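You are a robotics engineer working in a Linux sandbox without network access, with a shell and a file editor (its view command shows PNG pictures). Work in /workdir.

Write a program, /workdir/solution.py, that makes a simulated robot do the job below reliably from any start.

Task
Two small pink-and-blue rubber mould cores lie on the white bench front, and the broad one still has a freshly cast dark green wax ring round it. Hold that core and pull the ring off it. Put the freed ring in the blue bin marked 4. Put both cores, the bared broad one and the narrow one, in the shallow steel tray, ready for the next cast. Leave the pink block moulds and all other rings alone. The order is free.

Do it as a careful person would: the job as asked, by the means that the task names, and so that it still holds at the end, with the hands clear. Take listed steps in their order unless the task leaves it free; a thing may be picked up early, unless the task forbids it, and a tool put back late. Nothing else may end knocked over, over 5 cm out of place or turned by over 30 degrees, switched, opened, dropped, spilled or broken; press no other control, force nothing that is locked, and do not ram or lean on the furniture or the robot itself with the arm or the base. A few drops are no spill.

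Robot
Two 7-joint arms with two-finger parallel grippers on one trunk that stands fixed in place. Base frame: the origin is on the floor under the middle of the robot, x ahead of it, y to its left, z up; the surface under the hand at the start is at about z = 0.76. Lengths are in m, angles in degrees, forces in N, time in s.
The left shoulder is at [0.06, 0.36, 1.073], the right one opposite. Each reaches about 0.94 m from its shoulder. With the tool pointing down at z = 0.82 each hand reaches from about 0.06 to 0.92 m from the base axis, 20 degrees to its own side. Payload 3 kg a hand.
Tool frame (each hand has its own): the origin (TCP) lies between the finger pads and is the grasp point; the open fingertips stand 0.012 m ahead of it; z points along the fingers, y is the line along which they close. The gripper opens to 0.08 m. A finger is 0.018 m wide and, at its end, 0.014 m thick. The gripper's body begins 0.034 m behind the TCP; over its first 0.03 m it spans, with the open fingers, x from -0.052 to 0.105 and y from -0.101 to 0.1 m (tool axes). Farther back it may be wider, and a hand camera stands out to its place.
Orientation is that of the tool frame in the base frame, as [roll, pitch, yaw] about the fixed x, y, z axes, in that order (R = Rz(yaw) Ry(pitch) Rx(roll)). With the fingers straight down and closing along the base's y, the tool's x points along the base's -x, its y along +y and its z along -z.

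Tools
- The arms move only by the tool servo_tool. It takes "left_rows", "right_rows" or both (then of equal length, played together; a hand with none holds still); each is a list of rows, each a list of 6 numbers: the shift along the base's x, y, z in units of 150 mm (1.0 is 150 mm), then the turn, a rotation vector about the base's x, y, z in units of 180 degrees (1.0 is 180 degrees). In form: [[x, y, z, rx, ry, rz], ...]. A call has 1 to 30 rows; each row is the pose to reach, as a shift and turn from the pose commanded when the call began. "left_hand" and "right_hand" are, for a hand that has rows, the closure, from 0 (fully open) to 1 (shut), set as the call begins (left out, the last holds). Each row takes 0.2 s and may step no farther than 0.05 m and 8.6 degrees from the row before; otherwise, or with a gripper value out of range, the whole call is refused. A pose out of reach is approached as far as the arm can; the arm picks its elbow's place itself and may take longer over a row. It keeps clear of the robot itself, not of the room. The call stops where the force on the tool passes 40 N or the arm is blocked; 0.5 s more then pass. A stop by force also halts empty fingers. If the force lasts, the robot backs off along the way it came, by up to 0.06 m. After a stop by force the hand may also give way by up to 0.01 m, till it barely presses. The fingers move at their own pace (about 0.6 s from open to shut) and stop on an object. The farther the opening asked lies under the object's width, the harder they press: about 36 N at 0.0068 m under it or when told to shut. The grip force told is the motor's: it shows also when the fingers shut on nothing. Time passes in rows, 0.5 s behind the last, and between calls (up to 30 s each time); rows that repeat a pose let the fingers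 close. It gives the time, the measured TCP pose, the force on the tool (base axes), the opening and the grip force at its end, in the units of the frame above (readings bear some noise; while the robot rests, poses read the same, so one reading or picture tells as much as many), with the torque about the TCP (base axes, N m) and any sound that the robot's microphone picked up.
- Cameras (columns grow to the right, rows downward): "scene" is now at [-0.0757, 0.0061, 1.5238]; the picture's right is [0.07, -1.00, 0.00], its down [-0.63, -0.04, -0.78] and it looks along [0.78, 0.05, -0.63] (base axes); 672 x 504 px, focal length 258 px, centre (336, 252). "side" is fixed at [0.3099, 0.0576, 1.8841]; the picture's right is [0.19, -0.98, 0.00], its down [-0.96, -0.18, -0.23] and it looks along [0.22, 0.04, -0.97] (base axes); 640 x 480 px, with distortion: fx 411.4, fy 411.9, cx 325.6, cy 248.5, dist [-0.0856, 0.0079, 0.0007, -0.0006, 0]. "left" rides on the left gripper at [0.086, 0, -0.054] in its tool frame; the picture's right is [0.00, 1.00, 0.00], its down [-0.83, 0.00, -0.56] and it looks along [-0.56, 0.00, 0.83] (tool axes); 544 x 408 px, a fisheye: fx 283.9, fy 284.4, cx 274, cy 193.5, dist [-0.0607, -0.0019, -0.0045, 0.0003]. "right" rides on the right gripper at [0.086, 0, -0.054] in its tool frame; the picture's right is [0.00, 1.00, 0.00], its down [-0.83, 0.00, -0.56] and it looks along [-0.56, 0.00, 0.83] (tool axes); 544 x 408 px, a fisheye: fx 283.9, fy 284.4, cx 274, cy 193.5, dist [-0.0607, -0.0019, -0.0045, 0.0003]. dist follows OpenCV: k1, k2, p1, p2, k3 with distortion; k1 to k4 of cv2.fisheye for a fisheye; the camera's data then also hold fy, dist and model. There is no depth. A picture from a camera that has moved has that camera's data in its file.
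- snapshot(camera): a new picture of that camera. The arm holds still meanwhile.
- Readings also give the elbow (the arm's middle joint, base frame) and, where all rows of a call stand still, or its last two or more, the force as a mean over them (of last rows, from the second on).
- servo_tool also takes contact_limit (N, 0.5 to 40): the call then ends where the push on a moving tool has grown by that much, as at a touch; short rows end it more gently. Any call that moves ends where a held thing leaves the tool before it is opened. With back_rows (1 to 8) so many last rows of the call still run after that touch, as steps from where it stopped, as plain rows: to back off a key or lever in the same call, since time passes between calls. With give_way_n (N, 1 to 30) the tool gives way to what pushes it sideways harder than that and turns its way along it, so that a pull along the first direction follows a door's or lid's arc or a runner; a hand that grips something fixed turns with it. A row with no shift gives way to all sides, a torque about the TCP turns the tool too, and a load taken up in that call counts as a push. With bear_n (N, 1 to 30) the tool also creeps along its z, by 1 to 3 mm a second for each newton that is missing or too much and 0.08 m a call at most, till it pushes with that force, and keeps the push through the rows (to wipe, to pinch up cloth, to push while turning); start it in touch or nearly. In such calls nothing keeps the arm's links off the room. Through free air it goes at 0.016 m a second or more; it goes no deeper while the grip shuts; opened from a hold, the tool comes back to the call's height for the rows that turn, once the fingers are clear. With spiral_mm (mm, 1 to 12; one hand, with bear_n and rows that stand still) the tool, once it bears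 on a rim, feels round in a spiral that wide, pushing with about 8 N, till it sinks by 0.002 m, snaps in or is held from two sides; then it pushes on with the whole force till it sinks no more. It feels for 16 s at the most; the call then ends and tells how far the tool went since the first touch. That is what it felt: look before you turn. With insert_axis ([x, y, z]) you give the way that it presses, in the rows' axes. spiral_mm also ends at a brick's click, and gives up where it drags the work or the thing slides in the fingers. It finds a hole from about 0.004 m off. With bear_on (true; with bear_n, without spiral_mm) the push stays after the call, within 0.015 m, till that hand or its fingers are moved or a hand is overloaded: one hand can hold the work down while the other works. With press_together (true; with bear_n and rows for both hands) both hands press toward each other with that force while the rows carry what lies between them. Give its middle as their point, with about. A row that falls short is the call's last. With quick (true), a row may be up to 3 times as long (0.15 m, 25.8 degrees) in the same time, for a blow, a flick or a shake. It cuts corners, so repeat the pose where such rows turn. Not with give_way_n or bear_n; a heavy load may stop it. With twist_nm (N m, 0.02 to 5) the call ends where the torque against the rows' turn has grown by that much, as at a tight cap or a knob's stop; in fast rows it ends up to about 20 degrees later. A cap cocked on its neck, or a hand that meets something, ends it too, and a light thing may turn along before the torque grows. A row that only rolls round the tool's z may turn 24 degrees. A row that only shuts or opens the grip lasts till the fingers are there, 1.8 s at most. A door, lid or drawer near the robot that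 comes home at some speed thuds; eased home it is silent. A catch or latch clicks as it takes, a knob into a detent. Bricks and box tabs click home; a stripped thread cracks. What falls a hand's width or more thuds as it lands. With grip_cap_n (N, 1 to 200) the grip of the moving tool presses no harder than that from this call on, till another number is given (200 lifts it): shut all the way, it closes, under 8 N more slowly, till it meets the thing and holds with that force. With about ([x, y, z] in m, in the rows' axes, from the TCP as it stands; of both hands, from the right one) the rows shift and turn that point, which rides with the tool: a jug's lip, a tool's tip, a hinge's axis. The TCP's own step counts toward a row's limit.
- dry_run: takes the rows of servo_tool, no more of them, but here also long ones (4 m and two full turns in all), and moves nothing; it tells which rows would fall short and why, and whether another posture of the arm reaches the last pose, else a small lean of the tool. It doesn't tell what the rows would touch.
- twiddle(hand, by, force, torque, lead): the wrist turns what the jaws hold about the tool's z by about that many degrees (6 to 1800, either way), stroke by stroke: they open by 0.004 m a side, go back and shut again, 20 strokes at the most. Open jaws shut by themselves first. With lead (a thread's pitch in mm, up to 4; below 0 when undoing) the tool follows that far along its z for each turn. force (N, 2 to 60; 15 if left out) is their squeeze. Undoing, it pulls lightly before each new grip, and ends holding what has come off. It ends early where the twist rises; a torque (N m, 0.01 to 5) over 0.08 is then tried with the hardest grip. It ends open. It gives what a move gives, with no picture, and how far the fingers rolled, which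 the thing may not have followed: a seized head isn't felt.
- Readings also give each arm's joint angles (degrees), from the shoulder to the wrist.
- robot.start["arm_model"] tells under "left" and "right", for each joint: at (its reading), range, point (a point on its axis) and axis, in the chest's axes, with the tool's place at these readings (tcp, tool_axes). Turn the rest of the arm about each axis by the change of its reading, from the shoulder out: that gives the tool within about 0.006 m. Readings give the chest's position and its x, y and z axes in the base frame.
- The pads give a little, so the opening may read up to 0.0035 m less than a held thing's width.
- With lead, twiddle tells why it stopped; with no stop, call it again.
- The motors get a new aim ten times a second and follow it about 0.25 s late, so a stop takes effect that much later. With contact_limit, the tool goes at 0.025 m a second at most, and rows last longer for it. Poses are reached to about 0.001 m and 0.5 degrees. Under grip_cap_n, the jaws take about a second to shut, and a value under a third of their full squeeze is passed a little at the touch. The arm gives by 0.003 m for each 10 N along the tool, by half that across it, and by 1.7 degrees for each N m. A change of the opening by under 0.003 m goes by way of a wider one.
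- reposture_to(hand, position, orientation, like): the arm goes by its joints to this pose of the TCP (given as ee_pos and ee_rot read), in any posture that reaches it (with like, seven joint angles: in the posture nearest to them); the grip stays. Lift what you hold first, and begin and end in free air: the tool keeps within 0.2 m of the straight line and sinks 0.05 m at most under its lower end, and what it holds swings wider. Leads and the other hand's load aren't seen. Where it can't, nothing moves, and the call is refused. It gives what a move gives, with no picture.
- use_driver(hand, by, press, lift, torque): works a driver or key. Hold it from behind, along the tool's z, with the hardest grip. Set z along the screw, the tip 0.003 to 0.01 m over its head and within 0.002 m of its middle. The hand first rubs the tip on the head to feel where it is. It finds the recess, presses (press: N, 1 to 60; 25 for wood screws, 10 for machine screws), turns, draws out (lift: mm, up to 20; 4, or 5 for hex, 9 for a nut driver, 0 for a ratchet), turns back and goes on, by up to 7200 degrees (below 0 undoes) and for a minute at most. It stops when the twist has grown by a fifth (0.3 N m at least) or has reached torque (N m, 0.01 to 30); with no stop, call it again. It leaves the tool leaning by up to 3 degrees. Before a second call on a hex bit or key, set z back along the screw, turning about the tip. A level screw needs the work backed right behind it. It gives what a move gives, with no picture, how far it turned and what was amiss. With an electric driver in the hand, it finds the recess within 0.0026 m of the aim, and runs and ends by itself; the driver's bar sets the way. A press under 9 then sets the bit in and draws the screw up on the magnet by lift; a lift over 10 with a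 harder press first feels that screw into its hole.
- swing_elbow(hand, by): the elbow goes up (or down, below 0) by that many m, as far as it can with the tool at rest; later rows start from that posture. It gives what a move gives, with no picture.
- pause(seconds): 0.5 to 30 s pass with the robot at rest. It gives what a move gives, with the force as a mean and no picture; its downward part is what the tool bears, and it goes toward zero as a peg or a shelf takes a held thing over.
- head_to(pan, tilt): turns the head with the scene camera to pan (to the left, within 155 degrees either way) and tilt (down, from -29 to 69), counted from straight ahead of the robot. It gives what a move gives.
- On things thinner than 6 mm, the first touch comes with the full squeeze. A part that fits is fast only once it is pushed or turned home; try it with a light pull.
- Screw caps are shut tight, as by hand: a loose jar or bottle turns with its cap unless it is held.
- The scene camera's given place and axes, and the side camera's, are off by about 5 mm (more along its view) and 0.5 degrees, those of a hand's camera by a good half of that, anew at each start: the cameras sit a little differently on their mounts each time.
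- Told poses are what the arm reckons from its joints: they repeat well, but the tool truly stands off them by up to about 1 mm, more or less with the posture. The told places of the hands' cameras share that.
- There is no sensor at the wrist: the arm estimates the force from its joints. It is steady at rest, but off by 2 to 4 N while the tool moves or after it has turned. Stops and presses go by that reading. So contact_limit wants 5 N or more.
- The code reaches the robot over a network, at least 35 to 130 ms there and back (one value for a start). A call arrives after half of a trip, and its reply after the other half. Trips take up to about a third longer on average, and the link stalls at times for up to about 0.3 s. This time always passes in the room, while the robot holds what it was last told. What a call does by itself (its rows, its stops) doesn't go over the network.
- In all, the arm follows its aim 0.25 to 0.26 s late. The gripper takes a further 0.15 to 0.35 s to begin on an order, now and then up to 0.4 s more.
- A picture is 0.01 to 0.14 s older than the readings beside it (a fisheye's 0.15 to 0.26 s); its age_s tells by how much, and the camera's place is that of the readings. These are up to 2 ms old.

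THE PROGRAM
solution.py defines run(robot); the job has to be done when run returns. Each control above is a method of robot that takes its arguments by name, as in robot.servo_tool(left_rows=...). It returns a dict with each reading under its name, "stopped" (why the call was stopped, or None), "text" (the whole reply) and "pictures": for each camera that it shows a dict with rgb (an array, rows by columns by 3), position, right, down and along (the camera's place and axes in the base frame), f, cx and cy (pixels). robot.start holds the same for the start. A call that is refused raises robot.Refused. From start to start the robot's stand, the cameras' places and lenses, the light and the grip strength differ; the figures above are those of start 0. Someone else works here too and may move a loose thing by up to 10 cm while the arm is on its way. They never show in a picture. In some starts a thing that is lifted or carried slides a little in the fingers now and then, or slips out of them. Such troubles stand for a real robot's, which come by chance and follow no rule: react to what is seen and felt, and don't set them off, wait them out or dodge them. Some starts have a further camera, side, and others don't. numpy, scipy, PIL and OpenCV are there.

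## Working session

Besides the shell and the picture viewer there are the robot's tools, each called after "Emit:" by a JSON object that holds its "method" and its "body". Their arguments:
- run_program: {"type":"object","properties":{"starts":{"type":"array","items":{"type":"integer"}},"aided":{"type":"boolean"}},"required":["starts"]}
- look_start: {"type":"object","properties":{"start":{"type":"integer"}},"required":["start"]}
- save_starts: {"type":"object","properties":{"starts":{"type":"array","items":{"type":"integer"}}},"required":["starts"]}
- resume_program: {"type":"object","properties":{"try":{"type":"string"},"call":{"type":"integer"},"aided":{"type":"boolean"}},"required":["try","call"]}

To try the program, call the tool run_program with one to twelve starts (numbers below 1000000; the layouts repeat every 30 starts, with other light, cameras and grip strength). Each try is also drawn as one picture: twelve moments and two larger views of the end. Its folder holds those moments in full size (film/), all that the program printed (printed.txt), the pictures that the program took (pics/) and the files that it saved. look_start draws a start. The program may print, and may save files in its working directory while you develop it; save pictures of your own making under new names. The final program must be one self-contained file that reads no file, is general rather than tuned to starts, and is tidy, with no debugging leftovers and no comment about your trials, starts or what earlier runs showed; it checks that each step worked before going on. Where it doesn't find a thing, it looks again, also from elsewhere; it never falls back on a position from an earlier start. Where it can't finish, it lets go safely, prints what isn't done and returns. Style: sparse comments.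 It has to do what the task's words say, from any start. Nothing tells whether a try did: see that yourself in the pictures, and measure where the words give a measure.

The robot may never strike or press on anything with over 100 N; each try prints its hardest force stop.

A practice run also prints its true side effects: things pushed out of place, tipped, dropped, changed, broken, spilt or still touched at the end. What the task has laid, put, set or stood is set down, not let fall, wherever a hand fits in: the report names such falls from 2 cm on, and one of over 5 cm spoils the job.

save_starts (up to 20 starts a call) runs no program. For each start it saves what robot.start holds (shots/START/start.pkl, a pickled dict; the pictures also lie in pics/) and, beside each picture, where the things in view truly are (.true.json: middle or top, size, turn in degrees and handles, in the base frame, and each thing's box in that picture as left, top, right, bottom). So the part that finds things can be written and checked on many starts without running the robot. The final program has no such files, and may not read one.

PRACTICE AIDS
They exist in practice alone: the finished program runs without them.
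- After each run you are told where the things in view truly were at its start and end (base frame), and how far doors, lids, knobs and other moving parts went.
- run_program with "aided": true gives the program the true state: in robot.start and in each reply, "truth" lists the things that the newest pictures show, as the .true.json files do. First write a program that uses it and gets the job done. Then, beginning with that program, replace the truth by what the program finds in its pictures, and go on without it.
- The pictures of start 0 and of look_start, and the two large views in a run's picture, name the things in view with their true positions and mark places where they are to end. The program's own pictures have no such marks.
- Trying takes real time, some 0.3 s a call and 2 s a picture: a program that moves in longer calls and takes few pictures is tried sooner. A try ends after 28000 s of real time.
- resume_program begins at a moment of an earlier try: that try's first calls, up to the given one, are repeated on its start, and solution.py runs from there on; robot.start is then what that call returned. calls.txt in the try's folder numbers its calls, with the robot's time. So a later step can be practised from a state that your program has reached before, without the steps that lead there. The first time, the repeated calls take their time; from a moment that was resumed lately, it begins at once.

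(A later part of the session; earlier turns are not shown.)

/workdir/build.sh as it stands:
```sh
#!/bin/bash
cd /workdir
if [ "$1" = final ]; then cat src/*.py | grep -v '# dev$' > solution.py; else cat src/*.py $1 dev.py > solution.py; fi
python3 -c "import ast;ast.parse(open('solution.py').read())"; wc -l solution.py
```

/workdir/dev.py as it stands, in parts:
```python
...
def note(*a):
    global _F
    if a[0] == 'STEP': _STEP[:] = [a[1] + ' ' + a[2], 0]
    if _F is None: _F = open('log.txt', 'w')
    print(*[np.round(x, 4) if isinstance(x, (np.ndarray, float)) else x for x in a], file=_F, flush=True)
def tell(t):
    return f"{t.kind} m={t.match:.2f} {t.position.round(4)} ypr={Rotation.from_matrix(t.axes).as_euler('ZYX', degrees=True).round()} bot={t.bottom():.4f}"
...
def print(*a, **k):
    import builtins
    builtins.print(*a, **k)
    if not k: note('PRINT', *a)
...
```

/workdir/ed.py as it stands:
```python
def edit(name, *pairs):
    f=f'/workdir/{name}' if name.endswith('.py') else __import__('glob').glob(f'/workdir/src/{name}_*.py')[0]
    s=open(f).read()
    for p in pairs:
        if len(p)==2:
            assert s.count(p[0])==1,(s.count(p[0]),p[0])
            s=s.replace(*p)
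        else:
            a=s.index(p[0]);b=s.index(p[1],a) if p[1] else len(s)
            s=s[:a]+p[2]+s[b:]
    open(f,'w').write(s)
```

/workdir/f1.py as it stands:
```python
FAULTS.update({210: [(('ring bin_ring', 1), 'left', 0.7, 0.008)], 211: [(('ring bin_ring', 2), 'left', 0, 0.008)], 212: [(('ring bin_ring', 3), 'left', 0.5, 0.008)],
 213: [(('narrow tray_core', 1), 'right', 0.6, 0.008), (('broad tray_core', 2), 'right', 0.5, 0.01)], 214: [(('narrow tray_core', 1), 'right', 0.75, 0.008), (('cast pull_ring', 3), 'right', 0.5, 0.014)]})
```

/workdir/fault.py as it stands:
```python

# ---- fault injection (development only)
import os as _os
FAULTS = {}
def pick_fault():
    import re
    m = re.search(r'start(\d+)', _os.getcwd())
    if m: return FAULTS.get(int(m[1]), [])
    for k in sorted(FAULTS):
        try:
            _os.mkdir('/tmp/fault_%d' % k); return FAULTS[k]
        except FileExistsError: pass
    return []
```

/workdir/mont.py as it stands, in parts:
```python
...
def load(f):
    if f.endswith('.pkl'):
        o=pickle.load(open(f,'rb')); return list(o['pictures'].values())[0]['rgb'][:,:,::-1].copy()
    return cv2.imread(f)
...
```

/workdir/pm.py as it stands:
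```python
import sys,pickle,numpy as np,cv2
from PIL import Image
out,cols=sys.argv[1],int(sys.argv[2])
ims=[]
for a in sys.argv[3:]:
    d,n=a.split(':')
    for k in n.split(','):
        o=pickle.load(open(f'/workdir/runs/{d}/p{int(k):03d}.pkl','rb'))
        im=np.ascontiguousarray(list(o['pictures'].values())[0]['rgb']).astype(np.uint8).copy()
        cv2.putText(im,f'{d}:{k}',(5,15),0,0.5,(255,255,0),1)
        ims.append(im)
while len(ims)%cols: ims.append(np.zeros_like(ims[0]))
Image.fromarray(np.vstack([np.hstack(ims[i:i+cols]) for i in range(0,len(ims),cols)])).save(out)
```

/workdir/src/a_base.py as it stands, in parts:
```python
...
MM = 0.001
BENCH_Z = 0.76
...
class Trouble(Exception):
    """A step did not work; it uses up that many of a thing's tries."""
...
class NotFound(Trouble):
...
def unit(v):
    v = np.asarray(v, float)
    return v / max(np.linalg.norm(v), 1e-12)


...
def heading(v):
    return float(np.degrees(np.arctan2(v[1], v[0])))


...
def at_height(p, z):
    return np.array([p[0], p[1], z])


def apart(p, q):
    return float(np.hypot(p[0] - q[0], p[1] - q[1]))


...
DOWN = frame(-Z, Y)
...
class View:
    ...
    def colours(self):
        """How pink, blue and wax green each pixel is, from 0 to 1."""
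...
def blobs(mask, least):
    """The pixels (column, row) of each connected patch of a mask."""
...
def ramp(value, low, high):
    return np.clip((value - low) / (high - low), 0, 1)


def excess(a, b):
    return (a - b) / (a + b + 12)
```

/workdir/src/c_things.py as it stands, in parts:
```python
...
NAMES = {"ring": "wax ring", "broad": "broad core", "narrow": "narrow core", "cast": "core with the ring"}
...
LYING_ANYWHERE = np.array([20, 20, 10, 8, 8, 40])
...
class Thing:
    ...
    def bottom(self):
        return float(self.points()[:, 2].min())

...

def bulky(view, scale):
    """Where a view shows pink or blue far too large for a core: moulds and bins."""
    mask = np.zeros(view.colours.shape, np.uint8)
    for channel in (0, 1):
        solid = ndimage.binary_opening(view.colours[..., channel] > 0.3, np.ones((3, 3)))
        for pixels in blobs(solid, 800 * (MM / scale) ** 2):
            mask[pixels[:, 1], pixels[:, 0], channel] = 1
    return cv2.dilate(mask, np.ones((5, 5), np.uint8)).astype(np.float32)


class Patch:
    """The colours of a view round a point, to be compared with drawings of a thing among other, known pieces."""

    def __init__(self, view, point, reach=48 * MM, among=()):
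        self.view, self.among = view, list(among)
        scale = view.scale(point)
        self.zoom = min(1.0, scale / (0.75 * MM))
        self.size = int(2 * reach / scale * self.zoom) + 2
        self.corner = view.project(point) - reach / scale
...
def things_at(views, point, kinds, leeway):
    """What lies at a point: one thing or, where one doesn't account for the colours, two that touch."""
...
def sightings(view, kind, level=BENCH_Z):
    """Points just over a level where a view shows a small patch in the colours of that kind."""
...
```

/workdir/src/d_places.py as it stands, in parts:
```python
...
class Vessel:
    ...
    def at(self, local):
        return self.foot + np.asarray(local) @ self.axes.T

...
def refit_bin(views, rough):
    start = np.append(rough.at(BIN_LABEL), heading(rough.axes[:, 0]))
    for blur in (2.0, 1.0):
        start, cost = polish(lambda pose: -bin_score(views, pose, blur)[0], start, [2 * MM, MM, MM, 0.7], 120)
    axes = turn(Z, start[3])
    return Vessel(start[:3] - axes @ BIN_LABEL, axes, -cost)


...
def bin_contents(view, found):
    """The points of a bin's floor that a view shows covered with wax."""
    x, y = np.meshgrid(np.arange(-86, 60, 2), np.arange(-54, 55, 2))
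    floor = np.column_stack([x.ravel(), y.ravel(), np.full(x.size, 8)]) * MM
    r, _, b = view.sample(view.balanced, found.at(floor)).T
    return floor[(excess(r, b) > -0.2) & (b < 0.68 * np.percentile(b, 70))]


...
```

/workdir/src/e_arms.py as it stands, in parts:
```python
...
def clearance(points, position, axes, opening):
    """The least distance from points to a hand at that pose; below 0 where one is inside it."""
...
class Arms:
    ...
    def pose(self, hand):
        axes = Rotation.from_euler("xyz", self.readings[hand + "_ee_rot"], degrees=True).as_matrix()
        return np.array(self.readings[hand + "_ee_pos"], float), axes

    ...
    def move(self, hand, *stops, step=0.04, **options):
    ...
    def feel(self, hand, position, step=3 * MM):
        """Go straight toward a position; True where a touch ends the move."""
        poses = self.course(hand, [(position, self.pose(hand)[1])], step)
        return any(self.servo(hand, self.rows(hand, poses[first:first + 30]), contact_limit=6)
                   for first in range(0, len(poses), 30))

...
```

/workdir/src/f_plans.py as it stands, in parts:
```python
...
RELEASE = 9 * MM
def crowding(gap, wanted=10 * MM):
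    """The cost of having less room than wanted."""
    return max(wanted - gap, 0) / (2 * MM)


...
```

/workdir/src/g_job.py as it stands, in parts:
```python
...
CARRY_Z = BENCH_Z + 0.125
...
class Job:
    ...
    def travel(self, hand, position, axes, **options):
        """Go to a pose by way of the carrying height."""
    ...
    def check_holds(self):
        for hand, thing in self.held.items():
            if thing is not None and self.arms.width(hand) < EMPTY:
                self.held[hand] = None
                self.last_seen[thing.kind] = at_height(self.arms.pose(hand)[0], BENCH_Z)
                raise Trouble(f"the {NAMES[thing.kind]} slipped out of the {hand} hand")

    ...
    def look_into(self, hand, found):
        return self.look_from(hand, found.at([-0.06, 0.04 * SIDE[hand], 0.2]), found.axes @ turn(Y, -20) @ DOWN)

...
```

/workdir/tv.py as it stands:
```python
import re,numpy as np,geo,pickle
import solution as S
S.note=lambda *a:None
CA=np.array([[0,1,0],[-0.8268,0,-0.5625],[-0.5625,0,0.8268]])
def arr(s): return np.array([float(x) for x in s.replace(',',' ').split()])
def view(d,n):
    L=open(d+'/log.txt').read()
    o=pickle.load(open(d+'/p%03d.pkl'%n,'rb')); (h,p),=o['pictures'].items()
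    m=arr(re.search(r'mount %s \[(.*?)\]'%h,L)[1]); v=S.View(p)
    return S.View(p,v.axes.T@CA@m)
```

```bash
cd /workdir; awk '/FAULT /{p=1} p' runs/017_start211/log.txt | cut -c1-170 | head -90
```

```text
  FAULT left [0.6637, -0.0803, 0.978] 0.0 None
  #116 servo l 5 t 158.9 [0.6838, -0.108, 0.969] [-152, 38, -153] F [-1.0, -0.4, -1.2] w 0.0 0.0173 q [53, 37, -22, 97, -45, 9, 100] 
      T freshly cast wax ring [0.615, -0.06, 0.764] -83.0 174 [0.756, 0.772]
  #117 servo l 25 t 164.5 [0.7525, -0.1183, 0.9588] [-152, 38, -153] F [0.4, 0.3, 0.1] w 0.0 0.0173 q [43, 48, -12, 79, -37, 14, 87] 
  #118 servo l 13 t 167.7 [0.7532, -0.1198, 0.9249] [-152, 38, -153] F [-1.0, -0.9, 1.0] w 0.0 0.0173 q [44, 51, -14, 78, -37, 11, 90] 
  #119 servo l 10 t 170.3 [0.753, -0.1193, 0.9172] [-152, 38, -153] F [0.2, 0.0, -0.6] w 0.0 0.0173 q [44, 52, -15, 78, -37, 10, 90] 
  #120 servo l 1 t 171.5 [0.753, -0.1193, 0.9173] [-152, 38, -153] F [0.0, 0.0, -1.0] w 0.0099 0.0173 q [44, 52, -15, 78, -37, 10, 90] 
  #121 servo l 11 t 174.3 [0.7584, -0.0908, 0.9171] [-152, 38, -153] F [0.7, 0.9, 0.6] w 0.0099 0.0173 q [42, 50, -15, 82, -40, 8, 91] 
  #122 servo l 10 t 176.9 [0.6828, -0.1067, 0.9784] [-152, 38, -154] F [0.1, -0.3, 0.9] w 0.0099 0.0173 q [53, 36, -21, 97, -45, 10, 99] 
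  #123 servo l 6 t 178.7 [0.7766, -0.0577, 1.0622] [-180, 20, 170] F [0.7, 1.7, 1.0] w 0.08 0.0173 q [25, 48, 12, 54, -18, 61, 29] 
  #125 snap left
new wax 0 850 784 
  #126 servo l 6 t 181.7 [0.6136, -0.0705, 1.0322] [180, 0, 180] F [1.0, 1.7, 0.6] w 0.08 0.0173 q [26, 30, 15, 83, -8, 68, 42] 
PRINT Setback: the ring does not show in the bin.
STEP broad tray_core right
  #127 servo l 18 t 185.9 [0.3298, 0.4789, 1.1003] [180, 0, 180] F [0.6, 1.8, 0.6] w 0.08 0.0173 q [-6, -51, -15, 156, -12, 74, -12] 
  #128 servo r 9 t 188.3 [0.4513, 0.1222, 0.9] [180, 0, -180] F [0.5, -1.2, -0.5] w 0.08 0.0173 q [41, 25, 10, 112, -6, 44, 55] 
      T broad mould core [0.459, 0.122, 0.896] 1.0 74 [0.885, 0.906]
  #130 snap right
tray [ 0.439   0.1232 -0.171 ] 0.8354
  #132 servo r 4 t 192.0 [0.4289, 0.1479, 0.8231] [-180, 0, 180] F [0.0, -0.2, -0.3] w 0.08 0.0173 q [45, 34, 9, 109, -9, 37, 60] 
      T broad mould core [0.436, 0.148, 0.819] -1.0 74 [0.808, 0.829]
  #134 snap right
held right broad m=0.97 [0.4371 0.1472 0.8198] ypr=[  0. -15.  -2.] bot=0.8104 | in hand broad m=0.97 [-0.0081 -0.0006  0.0034] ypr=[179.  15. 178.] bot=-0.0053 [0.97]
  #135 servo r 15 t 196.8 [0.4294, 0.1472, 0.7827] [-180, 0, 180] F [0.4, -0.1, 0.1] w 0.08 0.0173 q [46, 39, 8, 108, -10, 33, 61] 
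      T broad mould core [0.437, 0.147, 0.778] -1.0 74 [0.768, 0.788]
  #136 servo r 9 t 199.2 [0.4284, 0.1469, 0.7764] [-180, 0, 180] F [0.4, 0.5, 1.4] w 0.08 0.0173 q [46, 40, 8, 108, -10, 33, 61] 
      T broad mould core [0.436, 0.147, 0.772] -1.0 74 [0.762, 0.782]
  #137 servo r 1 t 200.6 [0.4284, 0.1469, 0.7764] [-180, 0, 180] F [0.3, 0.4, 0.6] w 0.08 0.0262 q [46, 40, 8, 108, -10, 33, 61] 
      T broad mould core [0.438, 0.147, 0.769] 180.0 90 [0.763, 0.775]
  #138 servo r 4 t 202.0 [0.429, 0.1471, 0.8165] [-180, 0, 180] F [1.3, -0.1, -0.3] w 0.08 0.0262 q [45, 35, 9, 109, -9, 36, 60] 
  #139 servo r 4 t 203.4 [0.4485, 0.123, 0.9] [180, 0, 180] F [0.1, -0.2, 0.2] w 0.08 0.08 q [41, 25, 10, 112, -6, 44, 55] 
  #141 snap right
tray [ 0.4392  0.118  -0.0831] 0.8388
in tray broad m=0.99 [0.4396 0.1475 0.7686] ypr=[-0. -0.  1.] bot=0.7630 narrow m=0.98 [0.4445 0.094  0.7688] ypr=[-1. -0. -1.] bot=0.7630
STEP ring fetch ring
  #142 servo r 13 t 210.2 [0.7655, -0.1372, 1.0616] [180, 20, 170] F [0.1, -0.5, -0.2] w 0.08 0.08 q [22, 26, -3, 90, -11, 48, 35] 
  #144 snap right
new wax 0 805 784 
  #145 servo r 6 t 213.4 [0.6138, -0.0713, 1.0328] [-180, 0, 180] F [0.3, -0.8, -0.9] w 0.08 0.08 q [24, 15, 4, 104, -2, 60, 29] 
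  #146 servo r 6 t 215.1 [0.6513, -0.1331, 0.8849] [-180, 0, 180] F [0.4, 0.0, 0.2] w 0.08 0.08 q [19, 28, 2, 108, -2, 44, 22] 
  #148 snap right
glance ring m=0.71 [ 0.6209 -0.1192  0.7619] ypr=[102.   0.  87.] bot=0.7486
  #149 servo r 3 t 217.9 [0.6432, -0.08, 0.8494] [180, 0, -180] F [-0.3, -0.4, 0.5] w 0.08 0.08 q [23, 34, 3, 105, -2, 41, 27] 
  #151 snap right
  #152 servo r 3 t 220.3 [0.6438, -0.1601, 0.8503] [180, 0, -180] F [0.8, -0.1, -0.8] w 0.08 0.08 q [17, 29, 2, 112, -2, 38, 20] 
  #154 snap right
inspect 2 [ 0.6216 -0.1189  0.7561]
glance ring m=0.29 [ 0.6111 -0.0908  0.7648] ypr=[  64.   87. -133.] bot=0.7609
  #155 servo r 5 t 227.0 [0.5495, -0.05, 0.8855] [-180, 0, -180] F [1.5, 0.0, -0.5] w 0.08 0.08 q [27, 20, 5, 121, -3, 38, 34] 
  #157 snap right
glance ring m=0.54 [ 0.6083 -0.0681  0.7662] ypr=[  12.   89. -153.] bot=0.7620
  #158 servo r 4 t 229.9 [0.634, -0.0341, 0.8495] [-180, 0, -180] F [-0.4, -0.8, -0.7] w 0.08 0.08 q [26, 36, 4, 102, -4, 43, 32] 
  #160 snap right
  #161 servo r 4 t 232.6 [0.6337, -0.1138, 0.85] [-180, 0, 180] F [0.6, 0.4, -1.1] w 0.08 0.08 q [20, 30, 3, 110, -2, 39, 25] 
  #163 snap right
inspect 2 [ 0.6315 -0.0809  0.719 ] ring m=0.84 [ 0.623  -0.0781  0.7067] ypr=[180.  19.  -2.] bot=0.6956
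grasps [(6.8, 'left', 0.04), (8.8, 'right', 0.04), (11.2, 'right', 0.04), (12.2, 'right', 0.04)] 0.0058
  #164 servo r 16 t 242.2 [0.331, -0.48, 1.0999] [180, 0, 180] F [0.4, -0.7, 0.2] w 0.08 0.08 q [-5, -51, -16, 156, -13, 74, -12] 
  #166 servo l 21 t 246.8 [0.6181, -0.1098, 0.853] [180, -30, 92] F [1.0, 2.5, 3.2] w 0.04 0.08 q [44, 75, 7, 28, -26, 100, -40] 
  #167 servo l 20 t 251.8 [0.3296, 0.48, 1.101] [-180, 0, 180] F [0.2, 1.0, 1.8] w 0.04 0.08 q [-8, -50, -13, 156, -10, 74, -14] 
PRINT Setback: the left arm fell short.
STEP ring fetch ring
  #168 servo l 18 t 256.2 [0.6031, -0.0784, 0.8847] [180, 0, -180] F [0.4, 1.1, 1.4] w 0.08 0.08 q [26, 40, 16, 90, -13, 52, 46] 
  #170 snap left
glance ring m=0.15 [ 0.6092 -0.0822  0.7622] ypr=[88.  0. 89.] bot=0.7489
  #171 servo l 3 t 258.8 [0.5501, -0.0498, 0.8854] [180, 0, -180] F [1.3, 2.2, 1.3] w 0.08 0.08 q [24, 30, 17, 107, -12, 45, 48] 
  #173 snap left
glance ring m=0.53 [ 0.6067 -0.0681  0.7658] ypr=[  15.   89. -150.] bot=0.7616
  #174 servo l 4 t 261.6 [0.6312, -0.0329, 0.8496] [-180, 0, 180] F [1.4, 1.7, 0.8] w 0.08 0.08 q [22, 42, 14, 92, -13, 48, 42] 
  #176 snap left
  #177 servo l 3 t 264.2 [0.6321, -0.1134, 0.8499] [-180, 0, -180] F [0.6, 1.1, 0.4] w 0.08 0.08 q [29, 51, 14, 76, -13, 55, 46] 
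  #179 snap left
inspect 2 [ 0.6269 -0.0777  0.7279]
  #180 servo l 7 t 270.4 [0.4301, -0.0499, 0.8849] [-180, 0, -180] F [1.2, 1.6, 1.5] w 0.08 0.08 q [29, 18, 19, 127, -10, 37, 55] 
  #182 snap left
glance ring m=0.24 [ 0.3373 -0.0771  0.7658] ypr=[-92.  87. 147.] bot=0.7612
glance ring m=0.28 [0.3323 0.0274 0.7666] ypr=[-177.   -1.  -12.] bot=0.7558
  #183 servo l 17 t 276.1 [0.3295, 0.4804, 1.0999] [-180, 0, 180] F [1.3, 1.9, 1.6] w 0.08 0.08 q [-4, -51, -17, 156, -14, 74, -11] 
  #184 servo r 11 t 278.9 [0.5492, -0.2497, 0.8845] [-180, 0, 180] F [-0.2, -1.2, 0.0] w 0.08 0.08 q [13, 10, -1, 137, 0, 33, 13] 
  #186 snap right
glance ring m=0.14 [ 0.6092 -0.0991  0.7618] ypr=[138.   1.  89.] bot=0.7485
  #187 servo r 4 t 281.7 [0.4304, -0.2501, 0.8845] [-180, 0, -180] F [0.7, -0.5, 0.0] w 0.08 0.08 q [15, -6, 1, 159, 0, 27, 16] 
  #189 snap right
glance ring m=0.05 [ 0.6019 -0.1733  0.7669] ypr=[107.  -0. -12.] bot=0.7560
glance ring m=0.19 [ 0.3433 -0.1875  0.7668] ypr=[180.  -1. -12.] bot=0.7559
  #190 servo r 12 t 286.2 [0.5498, 0.1702, 0.8853] [-180, 0, -180] F [-0.5, 0.0, -0.5] w 0.08 0.08 q [39, 43, 11, 83, -9, 55, 52] 
  #192 snap right
glance ring m=0.20 [0.6034 0.1818 0.7618] ypr=[95. -0. 89.] bot=0.7485
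  #193 servo r 10 t 290.5 [0.3098, -0.0501, 0.8849] [180, 0, 180] F [0.7, -1.0, -0.2] w 0.08 0.08 q [35, -4, 16, 157, 3, 28, 49] 
```

```bash
cd /workdir; awk '/FAULT /{p=1} p' runs/017_start214/log.txt | grep -E 'FAULT|PRINT|STEP| T ' | cut -c1-150 | head -50
```

```text
  FAULT right [0.4637, 0.0953, 0.8961] 0.0 None
      T narrow mould core [0.425, 0.217, 0.769] -152.0 0 [0.763, 0.775]
PRINT Setback: the narrow core slipped out of the right hand.
STEP narrow fetch narrow
      T narrow mould core [0.427, 0.21, 0.799] -151.0 0 [0.793, 0.805]
STEP narrow tray_core left
      T narrow mould core [0.454, 0.169, 0.891] -91.0 15 [0.882, 0.901]
      T narrow mould core [0.442, 0.148, 0.814] -91.0 15 [0.804, 0.824]
      T narrow mould core [0.442, 0.148, 0.78] -91.0 15 [0.77, 0.79]
      T narrow mould core [0.441, 0.148, 0.772] -91.0 15 [0.762, 0.782]
      T narrow mould core [0.443, 0.148, 0.769] -91.0 0 [0.763, 0.775]
STEP cast fetch cast
      T broad mould core [0.448, -0.041, 0.799] 25.0 74 [0.789, 0.809]
      T freshly cast wax ring [0.452, -0.025, 0.802] 25.0 74 [0.789, 0.815]
STEP cast pull_ring right
      T broad mould core [0.448, -0.041, 0.907] 32.0 75 [0.896, 0.917]
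      T freshly cast wax ring [0.452, -0.025, 0.91] 32.0 75 [0.896, 0.924]
      T broad mould core [0.469, -0.08, 0.907] 86.0 88 [0.895, 0.918]
      T freshly cast wax ring [0.478, -0.073, 0.918] 86.0 88 [0.889, 0.947]
  FAULT right [0.4602, -0.0848, 0.9094] 0.0 None
      T broad mould core [0.49, -0.091, 0.769] 70.0 74 [0.759, 0.779]
      T freshly cast wax ring [0.474, -0.096, 0.772] 70.0 74 [0.759, 0.784]
PRINT Setback: the core with the ring slipped out of the right hand.
STEP cast fetch cast
      T broad mould core [0.489, -0.092, 0.799] 74.0 74 [0.788, 0.809]
      T freshly cast wax ring [0.473, -0.096, 0.801] 74.0 74 [0.788, 0.814]
STEP cast pull_ring right
      T broad mould core [0.49, -0.092, 0.906] 74.0 74 [0.896, 0.916]
      T freshly cast wax ring [0.474, -0.097, 0.908] 74.0 74 [0.895, 0.921]
      T broad mould core [0.492, -0.119, 0.907] -85.0 88 [0.895, 0.919]
      T freshly cast wax ring [0.482, -0.112, 0.918] -85.0 88 [0.89, 0.947]
      T freshly cast wax ring [0.458, -0.114, 0.92] -85.0 88 [0.891, 0.949]
      T freshly cast wax ring [0.455, -0.077, 0.935] -85.0 88 [0.906, 0.964]
      T broad mould core [0.491, -0.178, 0.907] -85.0 88 [0.895, 0.919]
      T freshly cast wax ring [0.439, -0.031, 0.935] -3.0 89 [0.907, 0.964]
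STEP ring bin_ring left
      T freshly cast wax ring [0.662, -0.03, 0.948] -12.0 90 [0.92, 0.975]
      T freshly cast wax ring [0.691, -0.066, 0.946] 10.0 69 [0.918, 0.974]
      T freshly cast wax ring [0.758, -0.078, 0.936] 10.0 69 [0.908, 0.964]
      T freshly cast wax ring [0.76, -0.078, 0.902] 10.0 69 [0.874, 0.93]
      T freshly cast wax ring [0.759, -0.078, 0.893] 10.0 69 [0.865, 0.921]
      T freshly cast wax ring [0.761, -0.076, 0.891] 9.0 66 [0.864, 0.917]
      T freshly cast wax ring [0.761, -0.054, 0.868] 3.0 3 [0.861, 0.875]
STEP broad tray_core right
      T broad mould core [0.438, 0.167, 0.896] 4.0 74 [0.885, 0.906]
      T broad mould core [0.43, 0.196, 0.818] 11.0 76 [0.808, 0.828]
      T broad mould core [0.43, 0.196, 0.78] 11.0 76 [0.77, 0.791]
      T broad mould core [0.43, 0.196, 0.772] 11.0 76 [0.762, 0.782]
      T broad mould core [0.428, 0.195, 0.769] -180.0 90 [0.763, 0.775]
PRINT Done.
```

```bash
cd /workdir; python3 pm.py v/a.png 3 017_start211:157,160,163 017_start210:130,133,136
```

```text
(no output)
```

View /workdir/v/a.png

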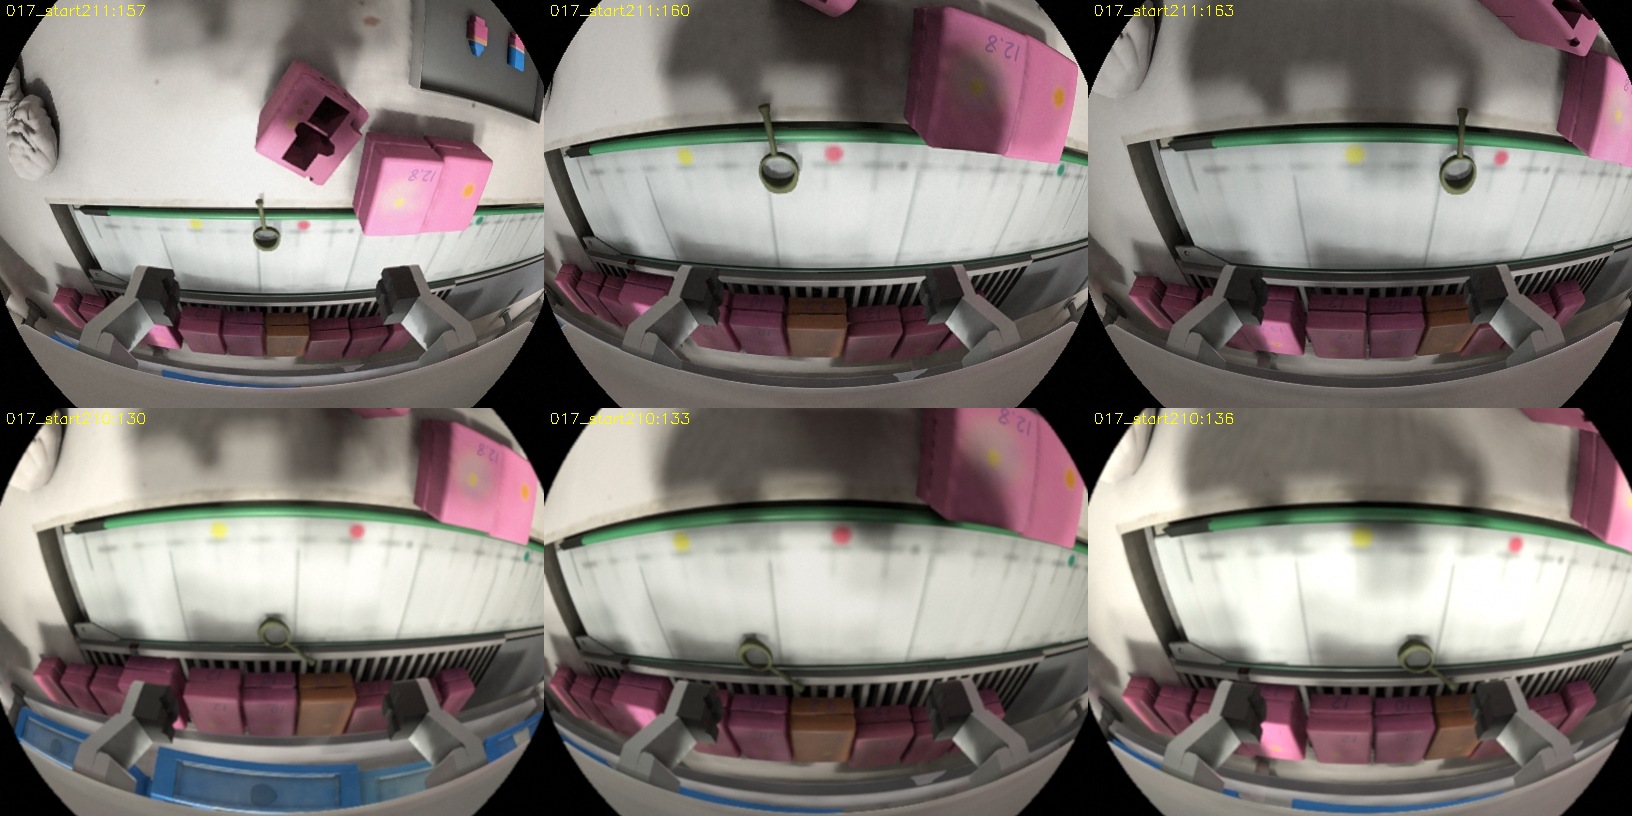

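```bash
cd /workdir; cat > t_w2.py <<'E'
from tv import *
import sys
from PIL import Image
rows=[]
for d,ns in (('017_start211',(148,157,160)),('017_start211',(163,182,189))):
    r=[]
    for n in ns:
        v=view('runs/'+d,n)
        print(n,[p.round(3) for p in S.sightings(v,'ring')])
        im=v.rgb*0.6; im[...,0]+=v.colours[...,2]*200
        r.append(np.clip(im,0,255).astype(np.uint8))
    rows.append(np.hstack(r))
Image.fromarray(np.vstack(rows)).save('v/a.png')
E
python3 t_w2.py
```

```text
148 [array([ 0.613, -0.095,  0.766]), array([ 0.619, -0.12 ,  0.766])]
157 [array([ 0.609, -0.074,  0.766]), array([0.601, 0.196, 0.766])]
160 [array([ 0.611, -0.069,  0.766]), array([0.604, 0.178, 0.766])]
163 [array([ 0.61 , -0.089,  0.766]), array([ 0.617, -0.119,  0.766])]
182 [array([ 0.334, -0.079,  0.766]), array([0.333, 0.023, 0.766]), array([ 0.611, -0.086,  0.766])]
189 [array([ 0.343, -0.192,  0.766]), array([ 0.597, -0.041,  0.766]), array([ 0.595, -0.175,  0.766])]
```

View /workdir/v/a.png

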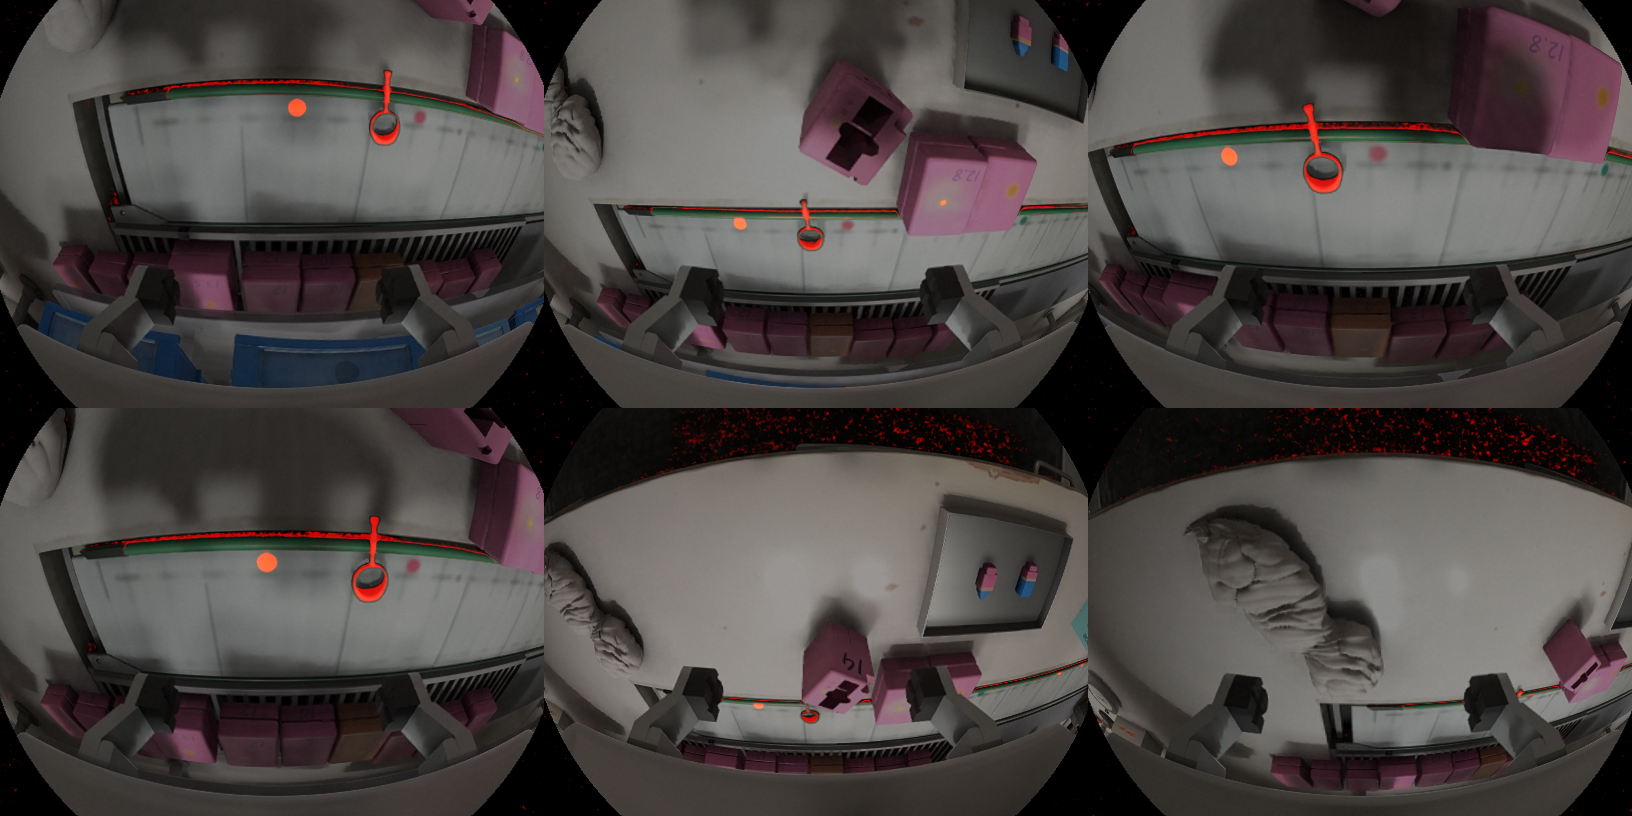

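```bash
cd /workdir; cat > t_w3.py <<'E'
from tv import *
v=view('runs/017_start211',163)
b=v.balanced
print('slit');print(b[118:142:2,300].round().astype(int).tolist())
print('dot',b[154,267].round(), 'belt',b[190,267].round())
print('ring');print(b[150:198:3,370].round().astype(int).tolist()); print(b[172,348:394:2].round().astype(int).tolist())
print('sprue');print(b[108:150:4,374].round().astype(int).tolist())
v=view('runs/017_start210',136)
b=v.balanced
print('slit');print(b[90:124:2,300].round().astype(int).tolist())
print('dot',b[130,274].round(), 'belt',b[190,230].round())
print('ring');print(b[225:270:3,327].round().astype(int).tolist())
print(v.colours[90:124:2,300,2].round(1), v.colours[130,274])
E
python3 t_w3.py
```

```text
slit
[[66, 62, 60], [64, 61, 58], [36, 34, 32], [5, 4, 3], [4, 5, 3], [15, 23, 16], [22, 41, 27], [31, 60, 41], [41, 75, 53], [53, 88, 66], [60, 97, 74], [48, 84, 62]]
dot [181. 187. 102.] belt [194. 205. 210.]
ring
[[77, 83, 68], [76, 83, 66], [77, 84, 62], [105, 113, 95], [146, 155, 155], [136, 143, 147], [138, 146, 150], [141, 149, 153], [105, 111, 113], [69, 73, 74], [29, 32, 25], [27, 30, 21], [33, 37, 25], [82, 89, 65], [120, 128, 101], [189, 199, 195]]
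[[178, 188, 192], [154, 163, 165], [75, 82, 72], [93, 100, 79], [109, 116, 102], [108, 115, 113], [121, 128, 131], [139, 147, 151], [138, 147, 150], [139, 148, 151], [142, 149, 154], [138, 146, 150], [123, 129, 133], [104, 110, 112], [86, 90, 93], [74, 78, 79], [73, 77, 77], [52, 56, 50], [48, 53, 38], [100, 108, 86], [156, 165, 154], [194, 204, 207], [195, 205, 210]]
sprue
[[44, 43, 35], [41, 42, 29], [41, 44, 30], [45, 48, 34], [49, 52, 38], [54, 58, 43], [60, 65, 50], [78, 88, 65], [87, 100, 75], [88, 102, 79], [99, 106, 90]]
slit
[[83, 81, 77], [67, 65, 61], [25, 24, 21], [3, 5, 2], [5, 11, 6], [22, 40, 28], [34, 62, 44], [37, 66, 47], [42, 67, 50], [54, 76, 62], [57, 78, 65], [42, 60, 48], [41, 53, 45], [53, 58, 56], [61, 65, 65], [68, 72, 72], [78, 82, 83]]
dot [177. 180.  90.] belt [228. 239. 244.]
ring
[[180, 187, 190], [95, 98, 97], [64, 67, 61], [51, 54, 40], [84, 89, 66], [125, 133, 104], [112, 118, 107], [103, 108, 107], [98, 102, 102], [91, 95, 95], [84, 87, 87], [39, 42, 37], [39, 42, 32], [55, 58, 50], [38, 38, 37]]
[0.  0.  0.1 1.  0.  0.  0.  0.  0.  0.3 0.3 0.3 0.3 0.  0.  0.  0. ] [0. 0. 1.]
```

```bash
cd /workdir; grep -h '^grasps' runs/01[4-7]_start2*/log.txt | awk '{print $NF, $2, $3, $4}' | sort -n | head -12; grep -h '^new wax' runs/01[3-7]_*/log.txt | awk '{printf "%s ", $3}'; echo; grep -h '^bin \[' runs/01[5-7]_*/log.txt | awk 'NF>=7{printf "%s ", $NF}'; echo; grep -h '^bin again' runs/01[5-7]_*/log.txt | awk '{printf "%s ", $NF}'; echo; python3 - <<'E'
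import json,glob
f=glob.glob('/workdir/shots/0/pics/*scene*.true.json') or glob.glob('/workdir/shots/*/pics/*scene*.true.json')
print(f[0])
for t in json.load(open(f[0])) if isinstance(json.load(open(f[0])),list) else json.load(open(f[0]))['things']:
    print({k:v for k,v in t.items() if k in('name','centre','top','size','yaw')})
E
```

```text
-0.0273 [(176.9, 'right', 0.04),
-0.0028 [(34.3, 'left', 0.046),
0.0032 [(7.1, 'right', 0.04),
0.0044 [(6.5, 'right', 0.033),
0.0046 [(4.9, 'right', 0.033),
0.0048 [(4.6, 'left', 0.033),
0.0052 [(4.5, 'right', 0.033),
0.0058 [(3.8, 'right', 0.033),
0.0058 [(6.8, 'left', 0.04),
0.0063 [(3.4, 'right', 0.033),
0.0069 [(5.2, 'left', 0.033),
0.0069 [(8.9, 'left', 0.033),
77 105 108 58 49 82 70 57 104 35 87 96 98 103 107 103 87 52 93 89 66 643 0 0 0 0 35 96 120 
0.6207 0.605 0.6148 0.6212 0.5999 0.6164 0.6373 0.5985 0.5742 0.6337 0.6023 0.5806 0.5963 0.5762 0.59 0.5926 0.5768 0.5872 0.6236 0.6038 0.6174 0.6206 0.5978 0.6304 0.6214 0.599 0.618 0.6158 0.5927 0.6098 0.6179 0.5911 0.6064 0.6145 0.5941 0.6043 0.6199 0.6082 0.6215 0.6213 0.6052 0.6161 0.5855 0.5656 0.5404 0.5858 0.5622 0.5241 0.5511 0.537 0.5224 0.5454 0.534 0.5229 0.5459 0.5271 0.5337 0.5598 0.5524 0.5347 0.6036 0.5835 0.5573 0.6047 0.5787 0.5573 0.5786 0.56 0.5694 0.5669 0.5482 0.5675 0.5795 0.5637 0.5488 0.6227 0.6215 0.6159 0.6098 0.5905 0.6369 0.6113 0.5986 0.5897 0.6043 0.5886 0.5441 
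0.4674 0.4093 0.4339 0.4052 0.4223 0.4507 0.4814 0.3987 0.3979 0.3755 0.4084 0.4842 0.4252 0.4 0.4195 0.4402 
/workdir/shots/0/pics/000_scene.true.json
{'name': 'broad mould core', 'centre': [0.398, 0.008, 0.769], 'size': [0.012, 0.018, 0.032], 'yaw': 22.0}
{'name': 'freshly cast wax ring', 'centre': [0.402, 0.024, 0.772], 'size': [0.023, 0.053, 0.011], 'yaw': 22.0}
{'name': 'parts bin marked four', 'top': [0.78, -0.008, 0.864], 'size': [0.113, 0.176], 'yaw': -100.0}
{'name': 'steel ring tray', 'top': [0.39, 0.22, 0.763], 'size': [0.153, 0.103], 'yaw': -90.0}
{'name': 'narrow mould core', 'centre': [0.462, -0.074, 0.766], 'size': [0.015, 0.032, 0.012], 'yaw': -79.0}
{'name': 'start key', 'centre': [0.726, -0.303, 0.989]}
{'name': 'stop key', 'centre': [0.706, -0.325, 0.989]}
{'name': 'back key', 'centre': [0.686, -0.347, 0.989]}
{'name': 'temp plus key', 'centre': [0.721, -0.299, 0.963]}
{'name': 'temp minus key', 'centre': [0.702, -0.321, 0.963]}
{'name': 'fan key', 'centre': [0.667, -0.368, 0.989]}
{'name': 'time plus key', 'centre': [0.682, -0.343, 0.963]}
{'name': 'emergency stop', 'centre': [0.605, -0.437, 1.057]}
{'name': 'heat key', 'centre': [0.647, -0.39, 0.989]}
{'name': 'first program key', 'centre': [0.717, -0.295, 0.936]}
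{'name': 'time minus key', 'centre': [0.662, -0.365, 0.963]}
```

```bash
cd /workdir; cat > /tmp/e.py <<'E'
from ed import edit
edit('a',("""        return np.dstack([pink, blue, wax]).astype(np.float32)""","""        return np.dstack([pink, blue, wax * ramp(g, 9, 18)]).astype(np.float32)"""))
edit('f',("""        cost = abs(lean) / 12 +""","""        room = clearance(obstacles, position, axes, opening)
        if room < -5 * MM or clearance(obstacles, position - APPROACH * axes[:, 2], axes, opening) < 0:
            continue
        cost = abs(lean) / 12 +"""),
("crowding(clearance(obstacles, position, axes, opening)) ** 2 / 2","crowding(room) ** 2 / 2"),
("RELEASE = 9 * MM\n","APPROACH, RELEASE = 75 * MM, 9 * MM\n"),
("for p in plans[:4]], clearance(obstacles, *plans[0][2:]))","for p in plans[:4]], plans and clearance(obstacles, *plans[0][2:]))"))
edit('d',("""def bin_walls():""","""def shelf_front(found):
    \"\"\"Points along the edge of the shelf that a bin stands on, and along the row of bins.\"\"\"
    profile = ((-126, -20), (-126, 0), (-110, 34), (-80, 70), (-50, 104))
    return found.foot + np.array([(x, y, z) for x, z in profile for y in range(-400, 401, 15)]) * MM


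def bin_walls():"""))
edit('g',("""        raised = at_height(position, max(position[2], CARRY_Z))
        try:
            self.arms.move(hand, (raised, axes), (home, DOWN))""","""        try:
            self.arms.move(hand, (self.in_the_open(position, CARRY_Z), axes), (home, DOWN))"""),
("""    def park(self, hand):""","""    def in_the_open(self, position, level):
        \"\"\"The nearest place, at a level or higher, that leaves the hand room to turn before the shelf.\"\"\"
        beside_shelf = self.bin is not None and position[2] < self.bin.foot[2] + 0.06
        farthest = self.bin.foot[0] - 0.235 if beside_shelf else np.inf
        return np.array([min(position[0], farthest), position[1], max(position[2], level)])

    def park(self, hand):"""),
("""        here, upright = self.arms.pose(hand)
        level =""","""        level ="""),
("""        over = [(at_height(p, level), a) for p, a in ((here, upright), (position, axes)) if p[2] < level - 2 * MM]
""","""        over = [(self.in_the_open(p, level), a) for p, a in (self.arms.pose(hand), (position, axes))
                if np.linalg.norm(self.in_the_open(p, level) - p) > 2 * MM]
"""),
("""        self.find_bin("right")

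    def find_bin(self, hand):
""","""        self.contents = self.find_bin("right")

    def find_bin(self, hand):
        \"\"\"Read the labels along the shelf; gives the wax that lies in bin 4.\"\"\"
"""),
("""                        self.bin, self.contents = found, bin_contents(views[-1], found)
                        return
""","""                        self.bin = found
                        return bin_contents(views[-1], found)
"""),
("""    def find_tray(self, hand):""","""    def bin_in_place(self, view):
        again = refit_bin([view], self.bin)
        note('bin again', again.foot, heading(again.axes[:, 0]), again.score, apart(again.foot, self.bin.foot))  # dev
        return again.score > 0.3 and apart(again.foot, self.bin.foot) < 8 * MM

    def find_tray(self, hand):"""),
("""        if len(lines) == 2:
            point, leeway = crossing([(v.origin, unit(p - v.origin)) for v, p in lines])[0], LYING_ANYWHERE
""","""        if len(lines) == 2:
            crossed = crossing([(v.origin, unit(p - v.origin)) for v, p in lines])
            point, leeway = crossed if crossed[2] > BENCH_Z - 5 * MM else point, LYING_ANYWHERE
"""),
("""        return things, views

    def search""","""        return [thing for thing in things if thing.bottom() > BENCH_Z - 9 * MM], views

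    def search"""),
("""            walls = self.bin.at(bin_walls())
            groups.append(walls + (around[1] - self.bin.foot[1]) * Y)
""","""            groups.append(shelf_front(self.bin))
"""),
("""            self.find_bin(self.active)
""","""            self.contents = self.find_bin(self.active)
"""),
("""            raise Trouble(f"the {NAMES[kind]} is out of reach")
        self.travel(hand, position - 0.075 * axes[:, 2]""","""            raise OutOfReach(f"no hand can get at the {NAMES[kind]}")
        self.travel(hand, position - APPROACH * axes[:, 2]"""),
("""        again = refit_bin([view], self.bin)
        note('bin again', again.foot, heading(again.axes[:, 0]), again.score)  # dev
        if again.score < 0.3 or apart(again.foot, self.bin.foot) > 8 * MM:
            self.find_bin(hand)
""","""        if not self.bin_in_place(view):
            self.contents = self.find_bin(hand)
"""),
("""        try:
            if not (self.arms.feel(hand, above) or""","""        self.check_holds()
        try:
            if not (self.arms.feel(hand, above) or"""),
("""            if np.linalg.norm(self.arms.pose(hand)[0] - position) > 0.015:
                self.check_holds()
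""","""            self.check_holds()
            if np.linalg.norm(self.arms.pose(hand)[0] - position) > 0.015:
"""),
("""        now = bin_contents(self.look_into(hand, self.bin), self.bin)
""","""        view = self.look_into(hand, self.bin)
        now = bin_contents(view, self.bin) if self.bin_in_place(view) else self.find_bin(hand)
"""),
("        if len(new) >= 12:","        if 12 <= len(new) <= 300:"))
edit('a',("""class NotFound(Trouble):
    weight = 3
""","""class NotFound(Trouble):
    weight = 3


class OutOfReach(Trouble):
    weight = 2
"""),
("def crossing(lines):","def blobs",'''def crossing(lines):
    """The point nearest to lines given as (origin, direction)."""
    across = [np.eye(3) - np.outer(d, d) for _, d in lines]
    return np.linalg.lstsq(sum(across), sum(a @ o for a, (o, _) in zip(across, lines)), rcond=None)[0]


'''))
E
PYTHONPATH=. python3 /tmp/e.py; grep -n crossing src/*.py; rmdir /tmp/fault_* 2>/dev/null; grep -h FAULTS runs/017_start21[01]/log.txt; ./build.sh "fault.py f1.py"; python3 t_w2.py; cat > t_w4.py <<'E'
from tv import *
for d,ns in (('017_start211',(160,163)),('017_start211',(176,179)),('017_start211',(151,154))):
    vs=[view('runs/'+d,n) for n in ns]
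    for p in S.sightings(vs[0],'ring'):
        print(p.round(3),[S.tell(t) for t in S.things_at(vs,p,['ring'],S.LYING_ANYWHERE)])
E
python3 t_w4.py
```

```text
src/a_base.py:163:def crossing(lines):
src/g_job.py:186:            crossed = crossing([(v.origin, unit(p - v.origin)) for v, p in lines])
FAULTS [(('ring bin_ring', 1), 'left', 0.7, 0.008)] /workdir/runs/017_start210
FAULTS [(('ring bin_ring', 2), 'left', 0, 0.008)] /workdir/runs/017_start211
1443 solution.py
148 [array([ 0.615, -0.058,  0.766]), array([ 0.602, -0.161,  0.766]), array([ 0.619, -0.12 ,  0.766])]
157 [array([ 0.609, -0.074,  0.766]), array([0.601, 0.196, 0.766])]
160 [array([ 0.612, -0.071,  0.766]), array([0.604, 0.178, 0.766])]
163 [array([ 0.612, -0.083,  0.766]), array([ 0.617, -0.119,  0.766])]
182 [array([ 0.611, -0.086,  0.766])]
189 [array([ 0.597, -0.041,  0.766]), array([ 0.595, -0.175,  0.766])]
[ 0.612 -0.071  0.766] ['ring m=0.93 [ 0.6287 -0.0575  0.7635] ypr=[-179.   86.   84.] bot=0.7584']
[0.604 0.178 0.766] ['ring m=0.79 [0.5979 0.2006 0.7794] ypr=[-174.   -1.  -15.] bot=0.7675']
[ 0.611 -0.072  0.766] ['ring m=0.92 [ 0.6275 -0.0578  0.7635] ypr=[-175.   86.   88.] bot=0.7582']
[0.601 0.179 0.766] []
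[ 0.615 -0.057  0.766] ['ring m=0.93 [ 0.6289 -0.0574  0.7632] ypr=[148.  85.  52.] bot=0.7581']
[ 0.602 -0.164  0.766] []
[ 0.617 -0.116  0.766] []
```

```bash
cd /workdir; cat > /tmp/e.py <<'E'
from ed import edit
edit('c',("def bulky(view, scale):","class Patch",'''def bulky(view, scale):
    """Where a view shows pink, blue or green far too large for a core or a ring: moulds, bins and belts."""
    r, g, b = np.moveaxis(view.balanced, 2, 0)
    belt = ndimage.binary_opening((excess(g, r) > 0.13) & (g > b) & (b > r), np.ones((2, 5)))
    coloured = view.colours[..., 0] > 0.3, view.colours[..., 1] > 0.3, ndimage.binary_dilation(belt, iterations=5)
    mask = np.zeros(view.colours.shape, np.uint8)
    for channel, patches in enumerate(coloured):
        for pixels in blobs(ndimage.binary_opening(patches, np.ones((3, 3))), 800 * (MM / scale) ** 2):
            mask[pixels[:, 1], pixels[:, 0], channel] = 1
    return cv2.dilate(mask, np.ones((5, 5), np.uint8)).astype(np.float32)


'''))
E
PYTHONPATH=. python3 /tmp/e.py;./build.sh "fault.py f1.py"; sed -i 's/im\[...,0\]+=v.colours\[...,2\]\*200/k=S.bulky(v,(v.origin[2]-.76)\/v.focal[0]*1.15)[...,2]; im[...,0]+=v.colours[...,2]*200*(1-k); im[...,2]+=k*100/' t_w2.py; python3 t_w2.py; python3 t_w4.py
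```

```text
1445 solution.py
148 [array([ 0.619, -0.12 ,  0.766]), array([ 0.633, -0.059,  0.766])]
157 [array([0.601, 0.196, 0.766]), array([ 0.631, -0.057,  0.766])]
160 [array([ 0.593, -0.062,  0.766]), array([ 0.631, -0.057,  0.766]), array([0.604, 0.178, 0.766]), array([ 0.618, -0.113,  0.766])]
163 [array([ 0.618, -0.119,  0.766]), array([ 0.631, -0.058,  0.766])]
182 [array([ 0.611, -0.086,  0.766])]
189 [array([ 0.597, -0.041,  0.766]), array([ 0.595, -0.175,  0.766])]
[ 0.593 -0.062  0.766] []
[ 0.631 -0.057  0.766] ['ring m=0.89 [ 0.6299 -0.0578  0.7617] ypr=[ -20.   88. -150.] bot=0.7576']
[0.604 0.178 0.766] ['ring m=0.79 [0.5979 0.2006 0.7794] ypr=[-174.   -1.  -15.] bot=0.7675']
[ 0.618 -0.113  0.766] ['ring m=0.91 [ 0.6203 -0.1125  0.7501] ypr=[ 23. -12.  -8.] bot=0.7390', 'ring m=0.90 [ 0.6129 -0.1219  0.7494] ypr=[-179.   -0.  -12.] bot=0.7386']
[ 0.592 -0.062  0.766] []
[0.601 0.179 0.766] []
[ 0.63  -0.057  0.766] ['ring m=0.89 [ 0.6286 -0.0583  0.7616] ypr=[-61.  88. 171.] bot=0.7573']
[ 0.617 -0.114  0.766] ['ring m=0.92 [ 0.6176 -0.127   0.7536] ypr=[155.  24.  -8.] bot=0.7428', 'ring m=0.91 [ 0.6158 -0.1159  0.7463] ypr=[ 10.  -1. -12.] bot=0.7354']
[ 0.594 -0.061  0.766] []
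[ 0.631 -0.057  0.766] ['ring m=0.87 [ 0.6301 -0.0572  0.7613] ypr=[ -13.   89. -143.] bot=0.7571']
[ 0.618 -0.116  0.766] ['ring m=0.90 [ 0.6198 -0.1118  0.7508] ypr=[ 26. -17. -14.] bot=0.7398', 'ring m=0.91 [ 0.6135 -0.1223  0.7506] ypr=[-178.    0.  -12.] bot=0.7398']
```

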